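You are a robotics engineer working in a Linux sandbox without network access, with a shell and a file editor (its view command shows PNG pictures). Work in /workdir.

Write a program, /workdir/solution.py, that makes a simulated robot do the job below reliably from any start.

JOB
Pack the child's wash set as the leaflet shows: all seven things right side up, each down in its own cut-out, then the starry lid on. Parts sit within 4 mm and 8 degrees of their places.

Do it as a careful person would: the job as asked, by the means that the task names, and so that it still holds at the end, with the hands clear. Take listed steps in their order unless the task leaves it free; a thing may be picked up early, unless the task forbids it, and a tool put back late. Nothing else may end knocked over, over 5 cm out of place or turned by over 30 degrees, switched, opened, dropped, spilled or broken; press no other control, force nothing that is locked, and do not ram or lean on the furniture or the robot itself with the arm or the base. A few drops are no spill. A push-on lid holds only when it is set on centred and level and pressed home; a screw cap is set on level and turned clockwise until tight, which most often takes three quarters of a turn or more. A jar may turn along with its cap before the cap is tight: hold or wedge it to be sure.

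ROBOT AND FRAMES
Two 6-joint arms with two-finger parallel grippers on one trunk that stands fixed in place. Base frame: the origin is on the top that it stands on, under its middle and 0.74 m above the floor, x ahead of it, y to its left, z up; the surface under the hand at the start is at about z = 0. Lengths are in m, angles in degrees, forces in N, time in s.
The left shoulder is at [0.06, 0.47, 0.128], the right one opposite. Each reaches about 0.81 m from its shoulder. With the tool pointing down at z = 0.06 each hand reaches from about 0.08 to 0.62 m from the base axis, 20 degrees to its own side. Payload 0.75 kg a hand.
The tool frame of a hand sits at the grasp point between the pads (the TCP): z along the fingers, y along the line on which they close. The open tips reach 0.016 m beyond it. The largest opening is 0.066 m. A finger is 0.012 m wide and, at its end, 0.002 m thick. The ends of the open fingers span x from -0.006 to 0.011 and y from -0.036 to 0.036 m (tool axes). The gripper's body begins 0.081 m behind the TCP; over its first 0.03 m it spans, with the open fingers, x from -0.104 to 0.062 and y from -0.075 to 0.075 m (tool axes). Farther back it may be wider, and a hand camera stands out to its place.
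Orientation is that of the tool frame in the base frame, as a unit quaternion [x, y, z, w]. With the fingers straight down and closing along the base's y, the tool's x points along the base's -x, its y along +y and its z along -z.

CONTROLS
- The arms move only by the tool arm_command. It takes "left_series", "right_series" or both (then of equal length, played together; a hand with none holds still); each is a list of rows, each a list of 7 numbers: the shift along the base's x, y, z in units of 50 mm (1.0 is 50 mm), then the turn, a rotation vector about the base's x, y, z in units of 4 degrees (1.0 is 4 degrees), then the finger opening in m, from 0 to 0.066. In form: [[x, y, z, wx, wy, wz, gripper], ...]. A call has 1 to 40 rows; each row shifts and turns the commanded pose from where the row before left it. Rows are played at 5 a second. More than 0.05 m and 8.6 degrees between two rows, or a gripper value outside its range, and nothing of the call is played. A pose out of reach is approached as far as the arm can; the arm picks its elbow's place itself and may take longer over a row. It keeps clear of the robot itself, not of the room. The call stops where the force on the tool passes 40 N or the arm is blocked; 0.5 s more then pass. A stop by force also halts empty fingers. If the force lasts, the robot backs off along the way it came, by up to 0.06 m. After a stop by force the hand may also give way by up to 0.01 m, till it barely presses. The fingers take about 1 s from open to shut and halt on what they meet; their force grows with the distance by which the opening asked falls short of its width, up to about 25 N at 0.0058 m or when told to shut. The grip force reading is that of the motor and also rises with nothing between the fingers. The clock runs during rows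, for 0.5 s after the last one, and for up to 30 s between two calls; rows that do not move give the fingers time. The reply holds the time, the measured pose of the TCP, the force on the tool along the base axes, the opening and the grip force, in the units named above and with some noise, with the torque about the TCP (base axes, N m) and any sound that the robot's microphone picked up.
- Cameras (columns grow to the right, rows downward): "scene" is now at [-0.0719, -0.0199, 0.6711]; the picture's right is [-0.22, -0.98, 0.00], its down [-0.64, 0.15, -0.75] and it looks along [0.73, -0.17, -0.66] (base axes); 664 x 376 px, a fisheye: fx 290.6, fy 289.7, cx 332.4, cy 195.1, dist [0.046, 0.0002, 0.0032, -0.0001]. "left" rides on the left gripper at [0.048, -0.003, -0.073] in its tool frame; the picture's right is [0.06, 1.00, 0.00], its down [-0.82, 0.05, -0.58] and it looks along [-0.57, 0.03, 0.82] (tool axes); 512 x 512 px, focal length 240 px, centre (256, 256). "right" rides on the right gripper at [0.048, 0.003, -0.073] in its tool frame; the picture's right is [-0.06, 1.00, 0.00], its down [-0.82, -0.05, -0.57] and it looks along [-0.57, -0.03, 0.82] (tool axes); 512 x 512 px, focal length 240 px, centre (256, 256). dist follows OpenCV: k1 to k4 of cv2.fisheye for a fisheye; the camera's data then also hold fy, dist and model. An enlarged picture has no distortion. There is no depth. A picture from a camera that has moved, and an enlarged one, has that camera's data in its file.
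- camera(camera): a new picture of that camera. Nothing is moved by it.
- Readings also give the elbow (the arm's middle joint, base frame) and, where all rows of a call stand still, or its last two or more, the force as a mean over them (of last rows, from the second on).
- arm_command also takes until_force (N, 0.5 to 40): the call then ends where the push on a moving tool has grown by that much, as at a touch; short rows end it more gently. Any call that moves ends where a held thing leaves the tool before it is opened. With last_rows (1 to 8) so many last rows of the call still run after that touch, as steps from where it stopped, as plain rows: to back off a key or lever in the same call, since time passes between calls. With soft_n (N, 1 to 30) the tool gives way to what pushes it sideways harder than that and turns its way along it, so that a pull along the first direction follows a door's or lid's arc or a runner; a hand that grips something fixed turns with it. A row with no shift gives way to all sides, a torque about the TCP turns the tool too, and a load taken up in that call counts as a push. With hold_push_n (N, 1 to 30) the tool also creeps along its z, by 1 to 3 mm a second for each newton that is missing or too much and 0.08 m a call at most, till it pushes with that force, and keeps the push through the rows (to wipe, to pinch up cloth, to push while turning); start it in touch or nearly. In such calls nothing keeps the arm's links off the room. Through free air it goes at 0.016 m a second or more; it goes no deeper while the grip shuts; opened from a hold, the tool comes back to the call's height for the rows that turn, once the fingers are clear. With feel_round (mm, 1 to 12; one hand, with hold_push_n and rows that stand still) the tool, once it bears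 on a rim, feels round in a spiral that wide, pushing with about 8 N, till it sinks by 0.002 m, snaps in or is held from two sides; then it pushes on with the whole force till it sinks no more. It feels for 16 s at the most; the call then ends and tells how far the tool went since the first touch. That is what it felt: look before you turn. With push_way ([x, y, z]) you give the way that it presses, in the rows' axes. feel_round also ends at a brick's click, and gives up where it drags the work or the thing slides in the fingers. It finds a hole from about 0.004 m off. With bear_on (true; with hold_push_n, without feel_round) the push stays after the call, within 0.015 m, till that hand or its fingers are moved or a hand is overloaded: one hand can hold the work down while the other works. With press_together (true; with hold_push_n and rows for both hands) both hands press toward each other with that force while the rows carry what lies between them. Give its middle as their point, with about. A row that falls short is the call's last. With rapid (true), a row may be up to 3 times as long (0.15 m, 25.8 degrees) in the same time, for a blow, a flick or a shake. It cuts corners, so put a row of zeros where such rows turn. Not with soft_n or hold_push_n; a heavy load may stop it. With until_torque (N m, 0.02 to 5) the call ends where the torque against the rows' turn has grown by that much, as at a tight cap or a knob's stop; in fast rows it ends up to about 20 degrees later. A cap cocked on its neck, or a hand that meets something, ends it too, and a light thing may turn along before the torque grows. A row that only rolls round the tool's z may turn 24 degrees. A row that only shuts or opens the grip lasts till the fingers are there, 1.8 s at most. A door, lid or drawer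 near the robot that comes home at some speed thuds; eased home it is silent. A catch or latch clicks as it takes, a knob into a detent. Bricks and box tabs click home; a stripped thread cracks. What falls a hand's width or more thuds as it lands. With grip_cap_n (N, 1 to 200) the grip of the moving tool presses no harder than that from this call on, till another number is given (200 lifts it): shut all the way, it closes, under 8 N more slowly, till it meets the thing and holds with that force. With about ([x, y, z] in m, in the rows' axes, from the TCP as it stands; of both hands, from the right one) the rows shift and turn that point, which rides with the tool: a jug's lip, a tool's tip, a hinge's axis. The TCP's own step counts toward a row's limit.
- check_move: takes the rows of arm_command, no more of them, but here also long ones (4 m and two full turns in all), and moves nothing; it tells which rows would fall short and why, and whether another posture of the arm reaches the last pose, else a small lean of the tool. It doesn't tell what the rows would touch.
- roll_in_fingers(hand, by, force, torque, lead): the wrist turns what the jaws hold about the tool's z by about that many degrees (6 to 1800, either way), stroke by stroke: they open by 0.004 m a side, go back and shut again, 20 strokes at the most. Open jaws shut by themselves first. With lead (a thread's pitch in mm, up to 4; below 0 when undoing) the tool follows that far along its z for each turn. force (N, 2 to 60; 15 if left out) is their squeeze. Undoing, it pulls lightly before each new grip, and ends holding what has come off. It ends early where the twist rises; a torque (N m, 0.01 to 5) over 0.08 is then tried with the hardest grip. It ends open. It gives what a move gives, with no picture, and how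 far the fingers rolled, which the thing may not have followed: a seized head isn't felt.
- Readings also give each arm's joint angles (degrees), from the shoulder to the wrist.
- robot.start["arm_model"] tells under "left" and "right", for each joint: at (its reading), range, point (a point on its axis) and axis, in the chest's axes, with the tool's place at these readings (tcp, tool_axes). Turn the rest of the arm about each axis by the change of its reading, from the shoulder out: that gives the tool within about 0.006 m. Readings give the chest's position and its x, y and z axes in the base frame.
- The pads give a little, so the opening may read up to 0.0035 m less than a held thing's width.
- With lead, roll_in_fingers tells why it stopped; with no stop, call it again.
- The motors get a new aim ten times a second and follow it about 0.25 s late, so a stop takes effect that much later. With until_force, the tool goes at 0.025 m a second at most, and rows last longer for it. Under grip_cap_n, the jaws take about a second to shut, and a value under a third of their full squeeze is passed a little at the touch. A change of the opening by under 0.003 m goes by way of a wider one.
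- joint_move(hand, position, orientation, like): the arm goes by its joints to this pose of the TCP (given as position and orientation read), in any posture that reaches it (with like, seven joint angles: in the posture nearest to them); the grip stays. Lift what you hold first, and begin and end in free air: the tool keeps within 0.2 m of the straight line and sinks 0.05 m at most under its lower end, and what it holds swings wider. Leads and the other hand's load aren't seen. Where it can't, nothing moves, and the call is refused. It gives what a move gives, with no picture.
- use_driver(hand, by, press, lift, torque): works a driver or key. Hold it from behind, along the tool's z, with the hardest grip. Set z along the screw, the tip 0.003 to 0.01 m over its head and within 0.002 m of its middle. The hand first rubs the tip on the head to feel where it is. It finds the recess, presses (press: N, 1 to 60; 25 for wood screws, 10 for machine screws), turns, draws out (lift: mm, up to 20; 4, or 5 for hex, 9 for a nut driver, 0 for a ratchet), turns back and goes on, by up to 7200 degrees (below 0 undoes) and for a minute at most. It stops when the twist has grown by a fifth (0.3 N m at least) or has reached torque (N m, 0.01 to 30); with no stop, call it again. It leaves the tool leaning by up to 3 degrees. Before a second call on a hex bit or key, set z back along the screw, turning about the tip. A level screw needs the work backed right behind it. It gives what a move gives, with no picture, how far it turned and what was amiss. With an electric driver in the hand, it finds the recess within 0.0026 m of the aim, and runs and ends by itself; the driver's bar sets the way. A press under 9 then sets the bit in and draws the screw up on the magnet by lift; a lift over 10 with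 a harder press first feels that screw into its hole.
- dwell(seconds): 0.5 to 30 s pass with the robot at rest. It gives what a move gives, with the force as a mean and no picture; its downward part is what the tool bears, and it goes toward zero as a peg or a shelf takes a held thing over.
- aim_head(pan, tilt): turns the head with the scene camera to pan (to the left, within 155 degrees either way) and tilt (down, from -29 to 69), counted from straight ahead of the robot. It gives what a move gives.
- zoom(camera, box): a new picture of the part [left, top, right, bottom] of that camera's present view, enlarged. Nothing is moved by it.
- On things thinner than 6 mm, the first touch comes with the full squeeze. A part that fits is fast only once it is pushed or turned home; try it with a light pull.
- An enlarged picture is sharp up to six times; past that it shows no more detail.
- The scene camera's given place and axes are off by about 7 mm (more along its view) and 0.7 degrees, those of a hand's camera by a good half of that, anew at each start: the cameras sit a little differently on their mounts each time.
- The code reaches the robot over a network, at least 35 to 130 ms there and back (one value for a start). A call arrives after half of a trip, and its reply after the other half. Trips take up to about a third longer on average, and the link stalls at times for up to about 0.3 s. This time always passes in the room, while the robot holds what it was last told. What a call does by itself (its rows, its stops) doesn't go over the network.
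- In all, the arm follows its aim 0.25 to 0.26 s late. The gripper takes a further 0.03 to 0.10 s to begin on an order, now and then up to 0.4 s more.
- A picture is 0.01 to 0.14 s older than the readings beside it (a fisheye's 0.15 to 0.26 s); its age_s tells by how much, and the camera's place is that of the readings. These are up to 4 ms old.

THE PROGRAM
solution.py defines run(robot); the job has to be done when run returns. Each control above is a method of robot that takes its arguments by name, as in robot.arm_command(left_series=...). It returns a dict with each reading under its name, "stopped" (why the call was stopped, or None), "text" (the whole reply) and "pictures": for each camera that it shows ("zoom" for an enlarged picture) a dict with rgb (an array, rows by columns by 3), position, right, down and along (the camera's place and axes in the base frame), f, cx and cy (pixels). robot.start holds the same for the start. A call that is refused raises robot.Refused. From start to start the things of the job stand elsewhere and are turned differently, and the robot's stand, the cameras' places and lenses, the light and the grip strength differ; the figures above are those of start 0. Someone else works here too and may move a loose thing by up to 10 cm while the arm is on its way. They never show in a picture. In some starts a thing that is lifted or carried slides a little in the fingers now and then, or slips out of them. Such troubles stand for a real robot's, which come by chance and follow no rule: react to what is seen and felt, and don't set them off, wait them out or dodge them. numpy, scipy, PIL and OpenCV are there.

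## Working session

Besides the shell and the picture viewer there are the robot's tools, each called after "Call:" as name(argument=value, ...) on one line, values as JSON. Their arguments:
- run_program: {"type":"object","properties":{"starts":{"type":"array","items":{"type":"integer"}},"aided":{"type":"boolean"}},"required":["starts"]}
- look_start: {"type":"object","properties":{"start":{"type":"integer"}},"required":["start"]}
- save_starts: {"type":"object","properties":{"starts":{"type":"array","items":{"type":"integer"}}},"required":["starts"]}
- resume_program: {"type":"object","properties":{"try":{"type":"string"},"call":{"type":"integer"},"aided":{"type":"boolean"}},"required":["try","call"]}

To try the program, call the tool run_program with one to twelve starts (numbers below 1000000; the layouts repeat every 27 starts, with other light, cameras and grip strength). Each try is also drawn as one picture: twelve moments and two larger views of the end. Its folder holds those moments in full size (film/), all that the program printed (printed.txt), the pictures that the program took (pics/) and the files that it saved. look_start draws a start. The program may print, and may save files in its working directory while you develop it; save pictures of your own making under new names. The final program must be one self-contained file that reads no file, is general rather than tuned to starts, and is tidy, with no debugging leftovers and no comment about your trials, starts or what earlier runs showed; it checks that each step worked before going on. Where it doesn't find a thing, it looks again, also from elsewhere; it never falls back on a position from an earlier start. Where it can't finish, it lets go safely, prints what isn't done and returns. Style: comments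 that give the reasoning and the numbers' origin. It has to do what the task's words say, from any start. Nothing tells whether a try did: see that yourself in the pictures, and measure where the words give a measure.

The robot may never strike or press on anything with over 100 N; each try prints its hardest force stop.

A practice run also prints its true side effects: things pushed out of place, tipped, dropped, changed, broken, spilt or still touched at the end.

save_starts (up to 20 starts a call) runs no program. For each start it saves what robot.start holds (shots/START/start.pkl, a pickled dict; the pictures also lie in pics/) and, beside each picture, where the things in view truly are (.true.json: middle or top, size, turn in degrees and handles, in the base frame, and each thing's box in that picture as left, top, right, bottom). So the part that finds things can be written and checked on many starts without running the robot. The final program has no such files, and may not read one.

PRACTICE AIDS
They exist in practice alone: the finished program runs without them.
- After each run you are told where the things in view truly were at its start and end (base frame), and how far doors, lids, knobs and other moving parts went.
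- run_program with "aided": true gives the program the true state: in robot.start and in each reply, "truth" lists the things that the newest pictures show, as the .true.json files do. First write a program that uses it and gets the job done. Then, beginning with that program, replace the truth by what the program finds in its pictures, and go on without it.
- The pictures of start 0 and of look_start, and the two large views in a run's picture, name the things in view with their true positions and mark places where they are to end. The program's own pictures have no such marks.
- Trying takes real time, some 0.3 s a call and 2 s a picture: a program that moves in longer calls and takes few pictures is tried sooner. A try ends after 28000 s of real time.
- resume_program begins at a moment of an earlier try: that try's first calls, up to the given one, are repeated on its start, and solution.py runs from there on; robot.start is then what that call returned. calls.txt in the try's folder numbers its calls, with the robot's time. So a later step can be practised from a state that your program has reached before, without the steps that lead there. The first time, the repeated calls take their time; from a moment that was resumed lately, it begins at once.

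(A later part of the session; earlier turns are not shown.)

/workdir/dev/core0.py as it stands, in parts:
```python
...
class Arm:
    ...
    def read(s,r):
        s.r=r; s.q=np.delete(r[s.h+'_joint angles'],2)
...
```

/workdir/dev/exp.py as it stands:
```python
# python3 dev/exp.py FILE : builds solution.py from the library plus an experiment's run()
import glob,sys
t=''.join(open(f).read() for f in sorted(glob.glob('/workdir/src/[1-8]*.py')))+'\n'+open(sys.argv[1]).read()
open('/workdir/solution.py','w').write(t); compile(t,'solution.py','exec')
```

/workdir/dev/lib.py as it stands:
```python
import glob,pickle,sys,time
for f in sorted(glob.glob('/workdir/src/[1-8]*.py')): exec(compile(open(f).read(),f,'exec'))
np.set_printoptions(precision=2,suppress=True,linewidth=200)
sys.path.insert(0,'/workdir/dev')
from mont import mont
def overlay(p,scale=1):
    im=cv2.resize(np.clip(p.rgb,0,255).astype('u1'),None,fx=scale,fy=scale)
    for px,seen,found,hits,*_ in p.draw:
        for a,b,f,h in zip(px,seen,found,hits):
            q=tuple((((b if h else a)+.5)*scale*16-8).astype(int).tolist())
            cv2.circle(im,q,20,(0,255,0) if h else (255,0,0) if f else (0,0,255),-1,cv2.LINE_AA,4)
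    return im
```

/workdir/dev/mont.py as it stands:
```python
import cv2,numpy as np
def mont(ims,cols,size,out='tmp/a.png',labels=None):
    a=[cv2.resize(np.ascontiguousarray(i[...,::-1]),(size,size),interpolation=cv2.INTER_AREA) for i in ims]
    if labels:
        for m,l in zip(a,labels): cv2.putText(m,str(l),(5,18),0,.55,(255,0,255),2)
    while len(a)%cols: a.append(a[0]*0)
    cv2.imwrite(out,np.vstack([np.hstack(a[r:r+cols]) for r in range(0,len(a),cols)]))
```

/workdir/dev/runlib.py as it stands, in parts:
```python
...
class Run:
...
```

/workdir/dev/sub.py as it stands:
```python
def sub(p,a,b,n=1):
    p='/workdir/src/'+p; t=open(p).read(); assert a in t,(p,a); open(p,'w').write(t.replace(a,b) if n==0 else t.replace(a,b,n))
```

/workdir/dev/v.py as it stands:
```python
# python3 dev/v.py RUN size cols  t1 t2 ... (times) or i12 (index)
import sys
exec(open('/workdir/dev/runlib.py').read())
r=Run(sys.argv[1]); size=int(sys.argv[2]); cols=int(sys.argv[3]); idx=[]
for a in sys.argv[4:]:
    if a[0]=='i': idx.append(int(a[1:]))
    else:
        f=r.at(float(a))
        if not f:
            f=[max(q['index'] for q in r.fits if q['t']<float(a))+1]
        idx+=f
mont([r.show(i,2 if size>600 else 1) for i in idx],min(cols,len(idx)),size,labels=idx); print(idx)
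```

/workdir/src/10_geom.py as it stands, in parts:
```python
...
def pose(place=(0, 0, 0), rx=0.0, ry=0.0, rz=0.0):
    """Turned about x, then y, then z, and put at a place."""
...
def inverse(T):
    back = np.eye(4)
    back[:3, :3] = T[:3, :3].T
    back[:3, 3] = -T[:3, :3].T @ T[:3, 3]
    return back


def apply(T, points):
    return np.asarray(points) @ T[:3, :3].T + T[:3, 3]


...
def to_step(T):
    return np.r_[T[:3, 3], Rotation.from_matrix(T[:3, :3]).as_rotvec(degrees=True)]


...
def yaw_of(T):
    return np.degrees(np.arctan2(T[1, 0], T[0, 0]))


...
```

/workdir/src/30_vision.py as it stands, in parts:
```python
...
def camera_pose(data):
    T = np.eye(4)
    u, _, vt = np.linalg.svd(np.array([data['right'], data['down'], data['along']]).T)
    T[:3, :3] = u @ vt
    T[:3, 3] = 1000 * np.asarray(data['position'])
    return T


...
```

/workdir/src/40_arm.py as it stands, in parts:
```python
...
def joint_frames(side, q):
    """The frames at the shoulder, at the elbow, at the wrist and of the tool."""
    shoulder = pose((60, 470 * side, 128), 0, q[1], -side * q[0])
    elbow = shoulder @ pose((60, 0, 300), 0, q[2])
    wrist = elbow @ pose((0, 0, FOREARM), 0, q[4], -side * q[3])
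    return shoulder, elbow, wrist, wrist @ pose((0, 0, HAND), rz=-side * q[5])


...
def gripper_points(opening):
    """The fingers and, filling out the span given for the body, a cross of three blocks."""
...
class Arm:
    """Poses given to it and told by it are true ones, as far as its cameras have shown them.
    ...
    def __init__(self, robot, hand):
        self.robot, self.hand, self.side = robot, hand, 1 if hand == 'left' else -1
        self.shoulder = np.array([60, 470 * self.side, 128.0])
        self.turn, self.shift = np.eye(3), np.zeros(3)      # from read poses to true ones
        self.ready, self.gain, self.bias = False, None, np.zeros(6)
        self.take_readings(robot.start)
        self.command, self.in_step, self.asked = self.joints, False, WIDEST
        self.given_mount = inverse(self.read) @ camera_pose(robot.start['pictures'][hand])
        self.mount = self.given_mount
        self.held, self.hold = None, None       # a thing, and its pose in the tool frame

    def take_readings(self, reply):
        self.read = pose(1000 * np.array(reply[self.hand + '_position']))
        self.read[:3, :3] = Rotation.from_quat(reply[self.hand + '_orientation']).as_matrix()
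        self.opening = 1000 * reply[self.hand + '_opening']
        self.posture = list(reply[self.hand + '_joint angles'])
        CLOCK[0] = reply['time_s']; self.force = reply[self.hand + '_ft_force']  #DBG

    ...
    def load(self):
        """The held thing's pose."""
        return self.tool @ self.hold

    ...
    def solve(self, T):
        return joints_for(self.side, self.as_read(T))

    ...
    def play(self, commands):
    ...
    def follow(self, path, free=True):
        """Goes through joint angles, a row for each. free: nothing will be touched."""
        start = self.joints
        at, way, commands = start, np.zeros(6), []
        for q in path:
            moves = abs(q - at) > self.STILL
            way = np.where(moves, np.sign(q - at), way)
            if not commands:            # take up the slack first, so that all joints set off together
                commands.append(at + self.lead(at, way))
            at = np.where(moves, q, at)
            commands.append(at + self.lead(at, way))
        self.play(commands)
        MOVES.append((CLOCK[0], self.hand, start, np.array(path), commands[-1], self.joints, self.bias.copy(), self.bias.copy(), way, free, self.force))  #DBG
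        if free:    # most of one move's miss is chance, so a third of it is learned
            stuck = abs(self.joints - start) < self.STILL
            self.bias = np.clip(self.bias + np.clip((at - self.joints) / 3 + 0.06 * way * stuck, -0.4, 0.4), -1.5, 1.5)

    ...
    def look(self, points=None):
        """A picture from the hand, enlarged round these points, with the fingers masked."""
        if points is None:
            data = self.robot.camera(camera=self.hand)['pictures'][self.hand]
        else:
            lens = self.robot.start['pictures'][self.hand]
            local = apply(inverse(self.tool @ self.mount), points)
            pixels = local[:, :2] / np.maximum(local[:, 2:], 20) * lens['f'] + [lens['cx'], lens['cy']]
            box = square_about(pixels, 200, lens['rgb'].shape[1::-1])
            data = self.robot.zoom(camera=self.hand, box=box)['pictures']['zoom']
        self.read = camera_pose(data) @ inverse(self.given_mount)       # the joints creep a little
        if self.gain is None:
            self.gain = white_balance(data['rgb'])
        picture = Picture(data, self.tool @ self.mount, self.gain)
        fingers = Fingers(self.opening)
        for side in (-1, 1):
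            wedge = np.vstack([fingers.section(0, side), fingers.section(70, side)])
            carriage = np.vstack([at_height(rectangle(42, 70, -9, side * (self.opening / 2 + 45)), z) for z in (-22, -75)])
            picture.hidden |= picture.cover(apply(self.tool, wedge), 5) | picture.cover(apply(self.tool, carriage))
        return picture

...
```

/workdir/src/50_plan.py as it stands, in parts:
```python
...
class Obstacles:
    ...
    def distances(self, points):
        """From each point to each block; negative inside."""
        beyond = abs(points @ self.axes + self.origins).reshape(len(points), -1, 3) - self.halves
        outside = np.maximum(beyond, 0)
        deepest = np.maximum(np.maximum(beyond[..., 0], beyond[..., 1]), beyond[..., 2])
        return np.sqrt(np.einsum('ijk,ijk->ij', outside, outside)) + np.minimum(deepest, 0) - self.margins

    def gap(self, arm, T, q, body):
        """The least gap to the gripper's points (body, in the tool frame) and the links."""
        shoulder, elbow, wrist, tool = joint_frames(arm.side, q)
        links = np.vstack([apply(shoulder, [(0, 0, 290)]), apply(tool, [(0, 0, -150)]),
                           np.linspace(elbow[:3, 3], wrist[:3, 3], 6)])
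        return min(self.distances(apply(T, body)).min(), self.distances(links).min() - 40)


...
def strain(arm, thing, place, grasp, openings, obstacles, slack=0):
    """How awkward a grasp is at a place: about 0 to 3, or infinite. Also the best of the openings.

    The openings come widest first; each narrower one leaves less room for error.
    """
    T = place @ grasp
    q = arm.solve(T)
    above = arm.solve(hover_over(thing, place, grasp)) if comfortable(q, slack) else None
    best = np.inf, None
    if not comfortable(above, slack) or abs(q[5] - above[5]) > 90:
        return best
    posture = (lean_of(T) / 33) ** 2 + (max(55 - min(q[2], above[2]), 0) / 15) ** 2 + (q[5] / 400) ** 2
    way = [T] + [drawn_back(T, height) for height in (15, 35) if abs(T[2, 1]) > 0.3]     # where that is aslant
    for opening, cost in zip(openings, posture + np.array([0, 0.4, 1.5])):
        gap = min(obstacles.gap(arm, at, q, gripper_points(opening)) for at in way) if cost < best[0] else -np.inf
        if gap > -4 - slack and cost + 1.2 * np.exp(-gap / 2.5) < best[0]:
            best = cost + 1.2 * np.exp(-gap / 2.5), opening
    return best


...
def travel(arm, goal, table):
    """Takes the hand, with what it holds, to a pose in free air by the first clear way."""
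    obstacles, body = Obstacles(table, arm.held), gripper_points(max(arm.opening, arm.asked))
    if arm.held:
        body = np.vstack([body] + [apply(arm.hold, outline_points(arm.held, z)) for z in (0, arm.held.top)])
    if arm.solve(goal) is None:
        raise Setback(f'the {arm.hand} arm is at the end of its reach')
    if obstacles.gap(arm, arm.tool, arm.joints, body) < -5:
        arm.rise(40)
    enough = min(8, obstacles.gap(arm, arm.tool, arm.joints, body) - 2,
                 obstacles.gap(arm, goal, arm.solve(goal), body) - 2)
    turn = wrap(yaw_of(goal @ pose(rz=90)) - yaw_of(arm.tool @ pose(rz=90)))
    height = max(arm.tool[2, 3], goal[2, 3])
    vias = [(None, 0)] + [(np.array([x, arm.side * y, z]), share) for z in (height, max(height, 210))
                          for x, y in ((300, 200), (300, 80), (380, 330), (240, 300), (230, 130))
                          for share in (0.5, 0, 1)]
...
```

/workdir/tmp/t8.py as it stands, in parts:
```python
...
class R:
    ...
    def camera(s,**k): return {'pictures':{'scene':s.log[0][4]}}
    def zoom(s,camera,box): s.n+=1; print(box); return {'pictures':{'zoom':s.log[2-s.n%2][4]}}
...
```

```bash
cd /workdir && cat > tmp/g2.py <<'EOF'
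exec(open('/workdir/dev/runlib.py').read())
for d in sorted(glob.glob('runs/01[56]_*')):
    r=Run(os.path.basename(d))
    for h,side in(('left',1),('right',-1)):
        M=[m for m in r.moves if m[1]==h]; C=[]
        for m,n in zip(M,M[1:]):
            c=(joint_frames(side,n[2])[3]-joint_frames(side,m[5])[3])[:3,3]
            if 0<np.linalg.norm(c)<4 and n[0]-m[0]<3: C.append(np.r_[c,np.linalg.norm(c[:2])])
        if C: C=np.array(C); print(d,h,len(C),'mean',C.mean(0),'sd',C.std(0),'>0.8:',(C[:,3]>0.8).sum())
EOF
python3 tmp/g2.py
```

```text
runs/015_start0 left 42 mean [-0.1   0.81 -0.07  0.98] sd [0.49 0.54 0.38 0.46] >0.8: 32
runs/015_start0 right 28 mean [ 0.46  0.29 -0.45  0.83] sd [0.58 0.5  0.61 0.45] >0.8: 16
runs/015_start10 left 24 mean [ 0.18 -0.44  0.01  0.58] sd [0.26 0.5  0.23 0.45] >0.8: 7
runs/015_start10 right 42 mean [-0.3  -0.18  0.06  0.56] sd [0.4  0.37 0.64 0.32] >0.8: 10
runs/015_start11 left 65 mean [-0.4  -0.39 -0.01  0.72] sd [0.42 0.33 0.25 0.26] >0.8: 23
runs/015_start11 right 4 mean [-0.38  0.2  -0.18  0.44] sd [0.23 0.15 0.08 0.27] >0.8: 0
runs/016_start2 left 82 mean [-0.06  0.4   0.08  0.57] sd [0.39 0.3  0.3  0.29] >0.8: 17
runs/016_start2 right 2 mean [ 0.18 -0.43 -0.77  0.47] sd [0.03 0.19 0.09 0.19] >0.8: 0
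runs/016_start3 left 86 mean [ 0.9  -0.02 -0.08  1.06] sd [0.53 0.46 0.33 0.43] >0.8: 64
runs/016_start5 left 54 mean [ 0.11  0.54 -0.23  0.73] sd [0.39 0.51 0.3  0.42] >0.8: 22
runs/016_start5 right 6 mean [ 1.05  0.31 -0.43  1.12] sd [0.38 0.27 0.22 0.42] >0.8: 4
runs/016_start8 left 64 mean [ 0.28 -0.6   0.02  0.8 ] sd [0.38 0.48 0.24 0.41] >0.8: 34
runs/016_start8 right 4 mean [ 0.37 -0.05  0.07  0.46] sd [0.3  0.21 0.2  0.27] >0.8: 1
```

```bash
cd /workdir && cat > tmp/g2.py <<'EOF'
exec(open('/workdir/dev/runlib.py').read())
for d in sorted(glob.glob('runs/01[56]_*')):
    r=Run(os.path.basename(d))
    for h,side in(('left',1),('right',-1)):
        M=[m for m in r.moves if m[1]==h]; C=[]
        for m,n in zip(M,M[1:]):
            c=to_step(inverse(joint_frames(side,m[5])[3])@joint_frames(side,n[2])[3])
            if 0<np.linalg.norm(c)<4 and n[0]-m[0]<3: C.append(c)
        if len(C)>10: C=np.array(C); print(d,h,len(C),'median',np.median(C,0),'sd',1.5*np.median(abs(C-np.median(C,0)),0))
for s in range(8):
    st=pickle.load(open(f'shots/{s}/start.pkl','rb'))
    class R: start=st
    a=Arm(R,'left'); print(s,to_step(a.given_mount),st['left_position'],st['left_orientation'],st['pictures']['left']['position'])
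EOF
python3 tmp/g2.py; cat runs/016_start3/pics/$(ls runs/016_start3/pics | grep -m3 json | tail -1)
```

```text
runs/015_start0 left 42 median [ 0.93  0.06 -0.2  -0.05  0.14  0.01] sd [0.25 0.21 0.25 0.06 0.07 0.05]
runs/015_start0 right 28 median [ 0.17 -0.62  0.33  0.08  0.06 -0.08] sd [0.45 0.61 0.23 0.08 0.09 0.07]
runs/015_start10 left 24 median [-0.45 -0.01  0.08 -0.06 -0.06 -0.03] sd [0.46 0.15 0.24 0.07 0.05 0.04]
runs/015_start10 right 42 median [-0.27  0.34 -0.18 -0.06  0.01 -0.01] sd [0.46 0.52 0.2  0.07 0.07 0.07]
runs/015_start11 left 65 median [-0.45 -0.46  0.06 -0.07  0.01  0.01] sd [0.37 0.23 0.23 0.07 0.07 0.05]
runs/016_start2 left 82 median [ 0.3  -0.2  -0.08  0.08 -0.03  0.06] sd [0.43 0.29 0.19 0.07 0.06 0.07]
runs/016_start3 left 86 median [ 1.03  0.35  0.08 -0.01  0.01  0.  ] sd [0.52 0.3  0.22 0.05 0.05 0.05]
runs/016_start5 left 54 median [ 0.46  0.16  0.13  0.04 -0.01  0.04] sd [0.63 0.24 0.23 0.06 0.05 0.05]
runs/016_start8 left 64 median [-0.67  0.26 -0.07  0.02  0.13 -0.03] sd [0.55 0.55 0.18 0.06 0.09 0.04]
0 [ 47.49  -2.52 -72.4  -28.15 -26.57  83.61] [0.3699, 0.1929, 0.2132] [0.003, 1.0, 0.008, -0.009] [0.32 0.19 0.29]
1 [ 47.46  -3.57 -72.79 -28.18 -26.45  83.6 ] [0.2892, 0.2048, 0.2802] [0.002, 1.0, 0.007, -0.006] [0.24 0.2  0.35]
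2 [ 47.61  -2.61 -72.58 -28.13 -26.37  83.55] [0.3738, 0.3149, 0.2566] [0.001, 1.0, 0.004, -0.009] [0.33 0.31 0.33]
3 [ 47.07  -2.97 -72.59 -28.09 -26.49  83.66] [0.2712, 0.2285, 0.3215] [0.001, 1.0, 0.007, -0.006] [0.23 0.22 0.39]
4 [ 47.75  -2.27 -72.6  -28.08 -26.5   83.54] [0.3084, 0.1734, 0.2433] [0.003, 1.0, 0.009, -0.008] [0.26 0.17 0.32]
5 [ 47.11  -2.52 -72.58 -28.06 -26.41  83.67] [0.3175, 0.274, 0.307] [0.001, 1.0, 0.006, -0.007] [0.27 0.27 0.38]
6 [ 48.29  -3.16 -72.59 -28.19 -26.36  83.68] [0.368, 0.1963, 0.2122] [0.003, 1.0, 0.007, -0.009] [0.32 0.19 0.29]
7 [ 47.46  -3.62 -72.8  -28.07 -26.39  83.58] [0.3067, 0.2849, 0.2625] [0.001, 1.0, 0.006, -0.008] [0.26 0.28 0.34]
{"position": [-0.0742, 0.0096, 0.6639], "right": [0.1106, -0.9939, 0.0], "down": [-0.7136, -0.0794, -0.6961], "along": [0.6918, 0.077, -0.718], "f": 290.6, "cx": 332.4, "cy": 195.1, "fy": 289.7, "dist": [0.046, 0.0002, 0.0032, -0.0001], "model": "fisheye", "age_s": 0.163}
```

```bash
cd /workdir && cat > tmp/e6.py <<'EOF'
def run(robot):
    a=Arm(robot,'left'); M=a.given_mount
    def rd(r):
        a.take_readings(r); return a.read.copy()
    T0=rd(robot.start)
    print('keys',list(robot.camera(camera='left').keys()))
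    rng=np.random.default_rng(0)
    for k in range(6):
        ref=None; out=[]
        if k: r=robot.arm_command(left_series=[list(rng.normal(0,0.2,6))+[0.066]]*2); ref=rd(r); out.append(('cmd',ref))
        else: ref=T0; out.append(('start',T0))
        for n in range(2):
            r=robot.camera(camera='left'); out.append(('cam',camera_pose(r['pictures']['left'])@inverse(M)))
            if 'left_position' in r: out.append(('camread',rd(r)))
        r=robot.zoom(camera='left',box=[100,100,400,400]); out.append(('zoom',camera_pose(r['pictures']['zoom'])@inverse(M)))
        for n in range(2):
            r=robot.dwell(seconds=0.5); out.append(('dwell',rd(r)))
            if 'left' in r['pictures']: out.append(('dwellcam',camera_pose(r['pictures']['left'])@inverse(M)))
        r=robot.camera(camera='left'); out.append(('cam',camera_pose(r['pictures']['left'])@inverse(M)))
        for n,T in out: print(k,'%-8s'%n,to_step(inverse(ref)@T))
EOF
python3 dev/exp.py tmp/e6.py
```

```text
(no output)
```

Call:
run_program(starts=[3], aided=true)

```text
start 3: the program ran to its end; ended at 22 s after 42 calls; force stops 0; side effects: none; picture: runs/017_start3/film.png
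truly, at the start (base frame, m): wash set box middle [0.211, 0.038, 0.024], turned 13.0 degrees; toothbrush carton middle [0.427, 0.299, 0.011], turned -67.0 degrees; balm tin middle [0.447, 0.095, 0.011], turned 115.0 degrees; tooth gel carton middle [0.336, 0.42, 0.013], turned -84.0 degrees; travel shampoo middle [0.331, 0.236, 0.013], turned -94.0 degrees; honey soap carton middle [0.542, 0.364, 0.012], turned 148.0 degrees; cream tin middle [0.067, 0.302, 0.012], turned -123.0 degrees; bath boat middle [0.146, 0.234, 0.02], turned -68.0 degrees; starry lid middle [0.423, -0.307, 0.024], turned 78.0 degrees; wash set leaflet middle [0.595, 0.082, 0.133], turned -89.0 degrees
truly, at the end (base frame, m): wash set box middle [0.211, 0.038, 0.024], turned 13.0 degrees; toothbrush carton middle [0.427, 0.299, 0.011], turned -67.0 degrees; balm tin middle [0.447, 0.095, 0.011], turned 115.0 degrees; tooth gel carton middle [0.336, 0.42, 0.013], turned -84.0 degrees; travel shampoo middle [0.331, 0.236, 0.013], turned -94.0 degrees; honey soap carton middle [0.542, 0.364, 0.012], turned 148.0 degrees; cream tin middle [0.067, 0.302, 0.012], turned -123.0 degrees; bath boat middle [0.146, 0.234, 0.02], turned -68.0 degrees; starry lid middle [0.423, -0.307, 0.024], turned 78.0 degrees; wash set leaflet middle [0.595, 0.082, 0.133], turned -89.0 degrees
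keys ['stopped', 'text', 'taken', 'truth', 'pictures']
0 start    [0. 0. 0. 0. 0. 0.]
0 cam      [ 0.    0.11  0.    0.    0.   -0.01]
0 cam      [ 0.13 -0.02  0.02  0.02  0.02 -0.  ]
0 zoom     [ 0.14 -0.04  0.03  0.03  0.03  0.  ]
0 dwell    [ 0.1   0.   -0.1   0.11 -0.    0.  ]
0 dwell    [ 0.1   0.   -0.1   0.11 -0.    0.  ]
0 cam      [ 0.04  0.05 -0.07  0.04  0.03 -0.  ]
1 cmd      [0. 0. 0. 0. 0. 0.]
1 cam      [ 0.13 -0.25 -0.28 -0.06  0.09 -0.06]
1 cam      [ 0.13 -0.24 -0.28 -0.06  0.09 -0.05]
1 zoom     [ 0.13 -0.24 -0.28 -0.06  0.09 -0.05]
1 dwell    [ 0.  -0.2 -0.3  0.   0.   0. ]
1 dwell    [ 0.  -0.3 -0.4  0.   0.   0. ]
1 cam      [ 0.18 -0.49 -0.51 -0.04  0.05 -0.04]
2 cmd      [0. 0. 0. 0. 0. 0.]
2 cam      [ 0.63  0.58 -0.06 -0.14  0.23  0.12]
2 cam      [ 0.93  0.73 -0.   -0.18  0.31  0.12]
2 zoom     [ 0.95  0.74 -0.09 -0.19  0.33  0.12]
2 dwell    [ 0.79  0.8  -0.23 -0.12  0.23 -0.  ]
2 dwell    [ 0.79  0.9  -0.33 -0.12  0.23 -0.  ]
2 cam      [ 0.92  0.91 -0.31 -0.16  0.31  0.11]
3 cmd      [0. 0. 0. 0. 0. 0.]
3 cam      [ 0.21  0.28  0.26  0.06  0.08 -0.07]
3 cam      [ 0.31  0.29  0.36  0.06  0.08 -0.08]
3 zoom     [ 0.31  0.29  0.36  0.06  0.08 -0.08]
3 dwell    [ 0.31  0.21  0.28 -0.   -0.   -0.11]
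3 dwell    [ 0.41  0.31  0.38 -0.   -0.   -0.11]
3 cam      [ 0.52  0.4   0.46  0.05  0.09 -0.07]
4 cmd      [0. 0. 0. 0. 0. 0.]
4 cam      [ 0.03  0.35  0.23 -0.22 -0.13 -0.04]
4 cam      [-0.01  0.51  0.3  -0.26 -0.17 -0.05]
4 zoom     [-0.12  0.52  0.3  -0.27 -0.18 -0.04]
4 dwell    [-0.19  0.6   0.31 -0.23 -0.23 -0.11]
4 dwell    [-0.09  0.7   0.3  -0.23 -0.23 -0.11]
4 cam      [ 0.09  0.63  0.29 -0.28 -0.17 -0.04]
5 cmd      [0. 0. 0. 0. 0. 0.]
5 cam      [-0.09 -0.15  0.31 -0.05  0.02 -0.06]
5 cam      [-0.09 -0.15  0.31 -0.04  0.02 -0.06]
5 zoom     [-0.08 -0.15  0.42 -0.04  0.03 -0.06]
5 dwell    [-0.08  0.01  0.31  0.    0.    0.  ]
5 dwell    [-0.07  0.11  0.5   0.    0.    0.  ]
5 cam      [-0.01  0.02  0.74 -0.08  0.07 -0.07]
```

```bash
cd /workdir && cat > tmp/g2.py <<'EOF'
exec(open('/workdir/dev/runlib.py').read())
for d in sorted(glob.glob('runs/01[56]_*')):
    r=Run(os.path.basename(d))
    for h,side in(('left',1),('right',-1)):
        M=[m for m in r.moves if m[1]==h]; A=[];B=[];Y=[]
        for m,n in zip(M,M[1:]):
            T=joint_frames(side,m[5])[3]; U=joint_frames(side,n[2])[3]
            c=(U-T)[:3,3]
            if 0<np.linalg.norm(c)<4 and n[0]-m[0]<3: A.append(np.c_[np.eye(3),T[:3,:3]]); B.append(c); Y.append(yaw_of(T@pose(ry=180)))
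        if len(B)>10:
            A=np.vstack(A); b=np.concatenate(B); x=np.linalg.solve(A.T@A+0.05*np.eye(6),A.T@b); res=(b-A@x).reshape(-1,3)
            print(d,h,len(B),'base',x[:3],'tool',x[3:],'rms',np.sqrt((b.reshape(-1,3)**2).mean(0)),'res',res.std(0))
            if d.endswith('016_start3'):
                for y,c in list(zip(Y,B))[::4]: print('    ',round(y),c)
EOF
python3 tmp/g2.py
```

```text
runs/015_start0 left 42 base [0.1  0.47 0.18] tool [ 0.51 -0.18  0.14] rms [0.5  0.97 0.38] res [0.47 0.49 0.35]
runs/015_start0 right 28 base [0.32 0.44 0.4 ] tool [ 0.35 -0.56  0.86] rms [0.74 0.58 0.76] res [0.27 0.37 0.6 ]
runs/015_start10 left 24 base [-0.37 -0.72 -0.13] tool [-0.39  0.69 -0.13] rms [0.32 0.66 0.23] res [0.19 0.18 0.22]
runs/015_start10 right 42 base [-0.42 -0.37  0.71] tool [-0.47  0.18  0.66] rms [0.5  0.41 0.64] res [0.2  0.19 0.63]
runs/015_start11 left 65 base [-0.5  -0.14 -0.31] tool [-0.43  0.06 -0.24] rms [0.57 0.51 0.25] res [0.38 0.25 0.22]
runs/016_start2 left 82 base [ 0.09  0.45 -0.29] tool [ 0.06 -0.34 -0.37] rms [0.39 0.5  0.31] res [0.33 0.21 0.3 ]
runs/016_start3 left 86 base [ 0.65 -0.22  0.02] tool [0.66 0.04 0.12] rms [1.05 0.46 0.34] res [0.25 0.32 0.32]
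     -70 [ 0.4   0.47 -0.23]
     10 [-0.23 -0.11 -0.26]
     -138 [ 1.24  0.21 -0.25]
     -125 [1.19 0.36 0.13]
     -87 [ 0.62  0.47 -0.12]
     -97 [ 1.36  0.02 -0.04]
     10 [-0.25 -0.02 -0.39]
     10 [ 0.9 -1.9 -2.1]
     -2 [-0.25 -0.04 -0.2 ]
     -170 [ 0.84 -0.08 -0.07]
     -170 [ 1.37 -0.32  0.02]
     -169 [ 1.43 -0.06  0.01]
     -169 [1.23 0.05 0.26]
     -169 [1.48 0.11 0.53]
     -168 [1.32 0.03 0.11]
     -168 [ 1.26  0.02 -0.09]
     -168 [ 1.51  0.24 -0.13]
     -167 [ 1.27 -0.07 -0.52]
     -167 [ 1.21 -1.31  0.26]
     -93 [ 0.69  0.75 -0.25]
     -48 [-0.07  0.71 -0.69]
     -70 [ 0.46  0.37 -0.63]
runs/016_start5 left 54 base [ 0.54  0.59 -0.32] tool [ 0.59 -0.4  -0.14] rms [0.41 0.74 0.38] res [0.19 0.22 0.3 ]
runs/016_start8 left 64 base [-0.04 -0.67 -0.83] tool [-0.27  0.53 -0.87] rms [0.47 0.76 0.24] res [0.22 0.19 0.22]
```

```bash
cd /workdir && cat > tmp/g3.py <<'EOF'
exec(open('/workdir/dev/lib.py').read())
for h in('left','right'):
    C=[]
    for s in range(27):
        st=pickle.load(open(f'shots/{s}/start.pkl','rb'))
        class R: start=st
        C.append(to_step(Arm(R,h).given_mount))
    print(h,np.mean(C,0),np.std(C,0))
EOF
python3 tmp/g3.py; cat dev/lib.py | head -20; cat dev/sub.py
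```

```text
left [ 47.7   -2.91 -72.6  -28.1  -26.45  83.62] [0.48 0.52 0.16 0.07 0.06 0.06]
right [ 47.69   2.84 -74.21 -26.88 -28.5   90.2 ] [0.44 0.39 0.23 0.06 0.05 0.08]
import glob,pickle,sys,time
for f in sorted(glob.glob('/workdir/src/[1-8]*.py')): exec(compile(open(f).read(),f,'exec'))
np.set_printoptions(precision=2,suppress=True,linewidth=200)
sys.path.insert(0,'/workdir/dev')
from mont import mont
def overlay(p,scale=1):
    im=cv2.resize(np.clip(p.rgb,0,255).astype('u1'),None,fx=scale,fy=scale)
    for px,seen,found,hits,*_ in p.draw:
        for a,b,f,h in zip(px,seen,found,hits):
            q=tuple((((b if h else a)+.5)*scale*16-8).astype(int).tolist())
            cv2.circle(im,q,20,(0,255,0) if h else (255,0,0) if f else (0,0,255),-1,cv2.LINE_AA,4)
    return im
def sub(p,a,b,n=1):
    p='/workdir/src/'+p; t=open(p).read(); assert a in t,(p,a); open(p,'w').write(t.replace(a,b) if n==0 else t.replace(a,b,n))
```

```bash
cd /workdir && cat > tmp/p.py <<'EOF'
exec(open('/workdir/dev/sub.py').read())
sub('40_arm.py','''        self.given_mount = inverse(self.read) @ camera_pose(robot.start['pictures'][hand])
        self.mount = self.given_mount
''','''        self.mount = inverse(self.read) @ camera_pose(robot.start['pictures'][hand])
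''')
sub('40_arm.py','''        self.read = camera_pose(data) @ inverse(self.given_mount)       # the joints creep a little
''','')
sub('40_arm.py','''        self.play(commands)
        MOVES''','''        self.play(commands + commands[-1:])     # a still row, so that the reply finds it at rest
        MOVES''')
sub('50_plan.py','''    def gap(self, arm, T, q, body):
        """The least gap to the gripper's points (body, in the tool frame) and the links."""
        shoulder, elbow, wrist, tool = joint_frames(arm.side, q)
        links = np.vstack([apply(shoulder, [(0, 0, 290)]), apply(tool, [(0, 0, -150)]),
                           np.linspace(elbow[:3, 3], wrist[:3, 3], 6)])
        return min(self.distances(apply(T, body)).min(), self.distances(links).min() - 40)
''','''    def hand_gap(self, T, body):
        """The least gap to the gripper's points (body, in the tool frame)."""
        return self.distances(apply(T, body)).min()

    def link_gap(self, arm, q):
        """The least gap to the links. The upper arm leans far back when the hand is near its base."""
        shoulder, elbow, wrist, tool = joint_frames(arm.side, q)
        return self.distances(np.vstack([apply(shoulder, [(0, 0, 290)]), apply(tool, [(0, 0, -150)]),
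                                         np.linspace(elbow[:3, 3], wrist[:3, 3], 6)])).min() - 40

    def gap(self, arm, T, q, body):
        return min(self.hand_gap(T, body), self.link_gap(arm, q))
''')
sub('50_plan.py','''    for opening, cost in zip(openings, posture + np.array([0, 0.4, 1.5])):
        gap = min(obstacles.gap(arm, at, q, gripper_points(opening)) for at in way) if cost < best[0] else -np.inf
        if gap > -4 - slack and cost + 1.2 * np.exp(-gap / 2.5) < best[0]:
            best = cost + 1.2 * np.exp(-gap / 2.5), opening
    return best
''','''    links = min(obstacles.link_gap(arm, q), obstacles.link_gap(arm, above))
    for opening, cost in zip(openings, posture + np.array([0, 0.4, 1.5])):
        if cost < best[0] and links > -4 - slack:
            gap = min(links, *(obstacles.hand_gap(at, gripper_points(opening)) for at in way))
            if gap > -4 - slack and cost + 1.2 * np.exp(-gap / 2.5) < best[0]:
                best = cost + 1.2 * np.exp(-gap / 2.5), opening
    return best
''')
sub('50_plan.py','''    if obstacles.gap(arm, arm.tool, arm.joints, body) < -5:''','''    if obstacles.hand_gap(arm.tool, body) < -5:''')
EOF
python3 tmp/p.py; (python3 tmp/t9.py $(seq 0 13) > tmp/o1.txt &  python3 tmp/t9.py $(seq 14 26) > tmp/o2.txt; wait); cat tmp/o1.txt tmp/o2.txt; grep -h edges runs/01*/log.txt | sed 's/np.float64//g' | cut -c1-70 | sort | uniq | head -30
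```

```text
0 l+24/3.4  l-16/0.7>r-8/0.4  l+16/0.8  l+0/0.2>r+0/0.6n  l+0/0.3  l+24/1.3  r+0/0.1  r+8/0.2 31s
1 l+0/0.6  l-16/0.7  l+0/0.1  l+8/0.3  l+16/1.7  l+16/0.5  l-8/0.4>r-8/0.4  r+0/0.0 2s
2 l+0/0.6  l-8/0.4  l+8/0.2  l+0/0.1  l+24/1.5  l+8/0.2  l+0/0.2  r+16/1.1 1s
3 l+0/0.6  l-8/0.5  l+0/0.1  l+0/0.1  l-8/0.6  l-24/1.3  l-8/0.4  r+0/0.1 1s
4 l+0/0.6  l+16/0.9  l+0/0.1  l-16/0.8  l+0/0.2  l+16/0.6  l+0/0.1>r+8/0.6  r+16/0.5 2s
5 l+16/1.6  l-8/0.5  l+8/0.4  l+0/0.1  l+0/0.2  l+0/0.1  l+0/0.2  r+16/1.0 1s
6 l+0/0.6  l+30/1.8  l+0/0.1  l+16/0.8  l+0/0.2  l+0/0.1  r+8/0.4  r+8/0.2 1s
7 l+8/0.5>r+0/0.6  l-8/0.7  l+24/1.2  l+0/0.1  l+8/0.4  l+0/0.1  l+0/0.2  r+16/0.5 5s
8 l+0/0.6  l-8/0.4  l+0/0.1  l+0/0.1  l+8/0.3  l+0/0.1  l+8/0.6  r+8/0.2 1s
9 l+0/0.6  l-8/0.4  l+0/0.1  l+16/2.6  l+0/0.2  l+0/0.2  l+16/1.1  r+8/0.3 6s
10 l+8/0.8  r+24/1.1  l+0/0.2>r+0/0.6  l+0/0.3>r-8/0.5  l+0/0.1>r+0/0.2  l+0/0.1>r+0/0.1  l+8/0.3>r+0/0.2  r+0/0.0 4s
11 l+16/1.6  l+24/1.8  l+0/0.1  l-16/0.8  l+0/0.2  l+0/0.1  l+8/0.6  r+0/0.0 1s
12 r+24/2.3>r+8/0.7  l+0/0.1>r-8/0.4  l+0/0.1  l+24/1.3  l+0/0.2  l+0/0.1  l+16/0.8  r+0/0.1 7s
13 l+0/2.0>l+0/0.6  l-8/0.4  l+0/0.1  l+0/0.2  l+8/0.5  l+0/0.1  r+24/2.2  r+8/0.2 7s
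14 l+0/0.6  l-8/0.4  l+0/0.1  l+8/0.7n  l+0/0.2  l+0/0.1  l+0/0.2  r+24/1.7 1s
15 l+0/0.6  l-8/0.4  l+16/0.7  l-8/0.3  l+0/0.1>r+16/0.9  l+16/0.5  l+0/0.2  r+24/1.1 7s
16 l+0/0.6  l+8/0.8  l+0/0.1  l-16/1.9n>r+0/0.1  l+0/1.3>r+0/0.2  l+24/1.1  l+0/0.2>r+0/0.2  r+0/0.1 13s
17 l+0/0.6  l+16/0.7  l+0/0.1  l+0/0.2  l+8/0.3  l+0/0.1  r+30/3.4  r-16/1.0 7s
18 l+0/0.6  l+8/0.7  l-8/1.9  l+8/0.3>r+16/0.6  l-16/0.8>r+16/0.8  r+0/0.1  r+8/0.5  r+0/0.1 7s
19 l+0/0.6  l+24/1.2  l+0/0.1  l-16/0.7>l+8/0.3  l+0/0.2  l+0/0.2  l+8/0.3  r+0/0.1 2s
20 l+0/0.6  l-8/0.5  l+0/0.1  l+8/0.4  l+8/0.5  l+16/0.6  r+24/2.0  r+0/0.1 1s
21 l+0/0.6  l-8/0.4  l+0/0.1  l+16/0.7  l+0/0.2  l+0/0.1  l+16/0.8  r+30/2.4 1s
22 l+0/0.6  l+16/0.6  l+0/0.1  l+24/1.2>r+0/0.2  l-16/0.8  l+0/0.1  l+0/0.1  r+8/0.3 6s
23 l+30/3.3  l-8/0.6  l+24/1.3  r+30/2.3  l-8/0.7  l+0/0.1  l+0/0.2  r+0/0.1 6s
24 l+0/0.6  l-8/0.4  l+0/0.1  l+0/0.2  l+8/0.3  l+0/0.1  l+0/0.1  r+8/0.4 1s
25 l+8/0.7  r-8/0.5  l+0/0.1  l+24/1.1  l+0/0.3  l+0/0.1  l+16/0.8  r+8/0.2 1s
26 l+8/1.5  l+24/2.2  l+0/0.1>r+8/0.2  l+0/0.2>r+8/0.4  l+0/0.1>r+8/0.3  l+0/0.1>r+8/0.2  l+0/0.2>r+8/0.4  r+0/0.1 4s
   6.7 edges {'left': (572.0), 'far': (777.0), 'right': (623.0)} corre
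   8.4 edges {'left': (572.0), 'far': (777.0), 'right': (623.0)} corre
   9.2 edges {'left': (566.0), 'far': (774.0), 'right': (632.0)} corre
   9.4 edges {'left': (572.0), 'far': (774.0), 'right': (626.0)} corre
   9.4 edges {'left': (575.0), 'far': (786.0), 'right': (623.0)} corre
   9.6 edges {'left': (674.0), 'far': (771.0), 'right': (524.0)} corre
   9.7 edges {'left': (611.0), 'far': (729.0), 'right': (587.0)} corre
   9.7 edges {'left': (662.0), 'far': (786.0), 'right': (536.0)} corre
  10.3 edges {'left': (680.0), 'far': (786.0), 'right': (521.0)} corre
  10.6 edges {'left': (566.0), 'far': (777.0), 'right': (632.0)} corre
  10.7 edges {'left': (572.0), 'far': (771.0), 'right': (626.0)} corre
  10.8 edges {'left': (572.0), 'far': (774.0), 'right': (626.0)} corre
  11.0 edges {'left': (656.0), 'far': (786.0), 'right': (545.0)} corre
  11.2 edges {'left': (560.0), 'far': (774.0), 'right': (635.0)} corre
  11.2 edges {'left': (566.0), 'far': (777.0), 'right': (629.0)} corre
  11.2 edges {'left': (569.0), 'far': (768.0), 'right': (626.0)} corre
  11.2 edges {'left': (674.0), 'far': (768.0), 'right': (524.0)} corre
  11.3 edges {'left': (569.0), 'far': (768.0), 'right': (626.0)} corre
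  11.3 edges {'left': (608.0), 'far': (729.0), 'right': (587.0)} corre
  11.3 edges {'left': (662.0), 'far': (786.0), 'right': (536.0)} corre
  11.3 edges {'left': (671.0), 'far': (768.0), 'right': (524.0)} corre
  11.3 edges {'left': (674.0), 'far': (768.0), 'right': (524.0)} corre
  11.4 edges {'left': (614.0), 'far': (768.0), 'right': (587.0)} corre
  11.5 edges {'left': (668.0), 'far': (774.0), 'right': (530.0)} corre
  11.6 edges {'left': (614.0), 'far': (768.0), 'right': (587.0)} corre
  12.0 edges {'left': (680.0), 'far': (786.0), 'right': (521.0)} corre
```

```bash
cd /workdir && for s in 5 8; do echo == $s; grep -E "SETBACK|DROP|MOVE|sight (b|s|c|t)|track|gripped|seat" runs/016_start$s/log.txt | grep -B3 -A0 -E "SETBACK" | cut -c1-170; done
```

```text
== 5
 129.9 track tooth gel carton 1.00 84 [0.5 -0.3 -0.6 -0.2 -0.4 0.0]
 131.6 gripped tooth gel carton 28.70 [0.8 -0.9 -0.2 -0.4 -0.2 0.1]
 138.5 DROP tooth gel carton [([0.444, 0.231, 0.013], 0)]
 138.5 SETBACK dropped
--
 218.4 sight soap carton 0.83 0.56 58 [-0.1 -0.2 -1.1 -0.4 -0.6 -0.1]
 220.6 track soap carton 0.52 54 [0.4 0.5 -1.1 0.2 -2.6 0.1]
 222.1 track soap carton 0.31 32 [0.4 0.7 -1.1 0.2 -0.3 0.0]
 222.1 SETBACK I lost sight of the soap carton
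--
 234.2 MOVE soap carton left 0.28 True lean 1.44 opening 62 goal [448.2 107.5 5.0 -0.0 -0.0 -179.0]
 235.8 sight soap carton 0.81 0.56 58 [-0.4 -0.3 0.1 0.0 1.8 -0.1]
 237.9 track soap carton 0.34 35 [0.0 0.9 -1.0 -0.3 -0.1 -0.0]
 237.9 SETBACK I lost sight of the soap carton
--
 260.5 track soap carton 0.62 64 [-0.1 0.1 1.0 0.7 -0.5 0.0]
 263.4 gripped soap carton 44.10 [-0.0 -0.9 0.8 -0.2 -0.1 0.3]
 271.1 DROP soap carton [([0.444, 0.411, 0.012], 0)]
 271.1 SETBACK dropped
--
 317.9 track cream tin 0.83 30 [0.3 -0.2 0.1 0.3 -0.1 0.0]
 319.8 gripped cream tin 46.20 [0.7 -0.3 0.2 0.2 -0.1 0.2]
 327.1 DROP cream tin [([0.36, 0.119, 0.027], 0)]
 327.1 SETBACK dropped
--
 347.3 sight cream tin 0.68 0.81 17 [-20.0 -13.1 9.8 0.8 1.3 4.6]
 347.3 MOVE cream tin left 12.40 False lean 45.05 opening 66 goal [288.0 280.0 24.1 47.2 80.7 47.2]
 359.7 sight cream tin 0.75 0.97 35 [18.9 13.6 30.1 -76.8 160.0 -1.8]
 359.7 SETBACK I can't make out how the cream tin lies
--
 458.9 track lid 0.97 69 [-0.2 0.7 0.2 0.2 0.0 -0.0]
 462.6 gripped lid 31.00 [-0.1 0.3 0.0 0.3 0.3 0.1]
 468.3 DROP lid [([0.299, -0.144, 0.047], 13)]
 468.3 SETBACK dropped
== 8
 112.4 track balm tin 1.00 36 [-0.3 0.0 -0.2 -0.2 0.3 0.2]
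 116.0 gripped balm tin 32.30 [-0.9 -0.5 -0.5 -1.1 0.1 0.3]
 121.5 DROP balm tin [([0.132, 0.226, 0.011], 180)]
 121.5 SETBACK dropped
 127.7 MOVE balm tin left 12.34 False lean 45.12 opening 52 goal [409.0 240.0 17.0 -121.8 11.1 -121.8]
 136.7 sight balm tin None
 136.7 SETBACK the balm tin isn't where it was
 140.6 MOVE balm tin left 12.27 False lean 45.03 opening 52 goal [414.5 249.5 17.1 85.5 -69.5 102.9]
 149.8 sight balm tin None
 149.8 SETBACK the balm tin isn't where it was
 153.4 MOVE balm tin left 10.99 False lean 30.00 opening 52 goal [414.5 249.5 17.1 86.0 28.2 18.6]
 161.5 sight balm tin None
 161.5 SETBACK the balm tin isn't where it was
 164.9 MOVE balm tin left 11.22 False lean 30.00 opening 52 goal [420.0 229.0 17.1 -5.1 124.9 124.9]
 176.9 sight balm tin None
 176.9 SETBACK the balm tin isn't where it was
 183.1 MOVE balm tin left 11.32 False lean 31.59 opening 52 goal [414.5 249.5 17.1 93.0 2.9 44.0]
 193.7 sight balm tin None
 193.7 SETBACK the balm tin isn't where it was
--
 217.8 sight balm tin 0.81 0.76 16 [-2.9 -11.5 9.7 -40.6 8.2 -12.8]
 217.8 MOVE balm tin left 12.01 False lean 30.00 opening 42 goal [420.0 229.0 17.1 -27.9 -111.6 -111.6]
 227.5 sight balm tin 0.56 0.67 14 [2.4 11.9 8.2 -5.6 -57.7 142.5]
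 227.5 SETBACK I can't make out how the balm tin lies
--
 335.2 track shampoo 0.93 127 [0.2 -0.2 0.7 -0.1 0.2 -0.1]
 336.8 gripped shampoo 39.40 [0.6 0.8 0.9 -0.4 0.1 -0.3]
 354.8 seat shampoo 0.88 143 [0.1 2.6 -0.1 6.7 -0.9 0.1]
 354.8 SETBACK the shampoo isn't down in its place
--
 393.8 track soap carton 0.99 90 [-0.2 0.5 -0.0 0.2 0.1 -0.0]
 395.4 gripped soap carton 43.50 [-0.4 0.8 0.5 -0.1 0.4 -0.1]
 401.1 DROP soap carton [([0.469, 0.372, 0.012], 0)]
 401.1 SETBACK dropped
--
 457.4 track cream tin 0.94 34 [0.1 -0.5 0.2 0.0 -0.1 0.1]
 459.0 gripped cream tin 46.70 [0.6 -0.2 -0.5 0.1 0.0 0.5]
 467.5 DROP cream tin [([0.298, 0.047, 0.027], 0)]
 467.5 SETBACK dropped
--
 652.3 track lid 0.95 87 [0.3 -0.1 0.2 -0.1 -0.1 -0.2]
 654.0 gripped lid 30.80 [-1.2 0.1 -0.2 -0.2 -0.1 0.1]
 659.4 DROP lid [([0.336, -0.28, 0.024], 0)]
 659.4 SETBACK dropped
```

```bash
cd /workdir && python3 dev/v.py 016_start5 420 3 218.4 220.6 222.1 235.8 237.9 260.5
```

```text
[67, 68, 69, 73, 74, 80]
```

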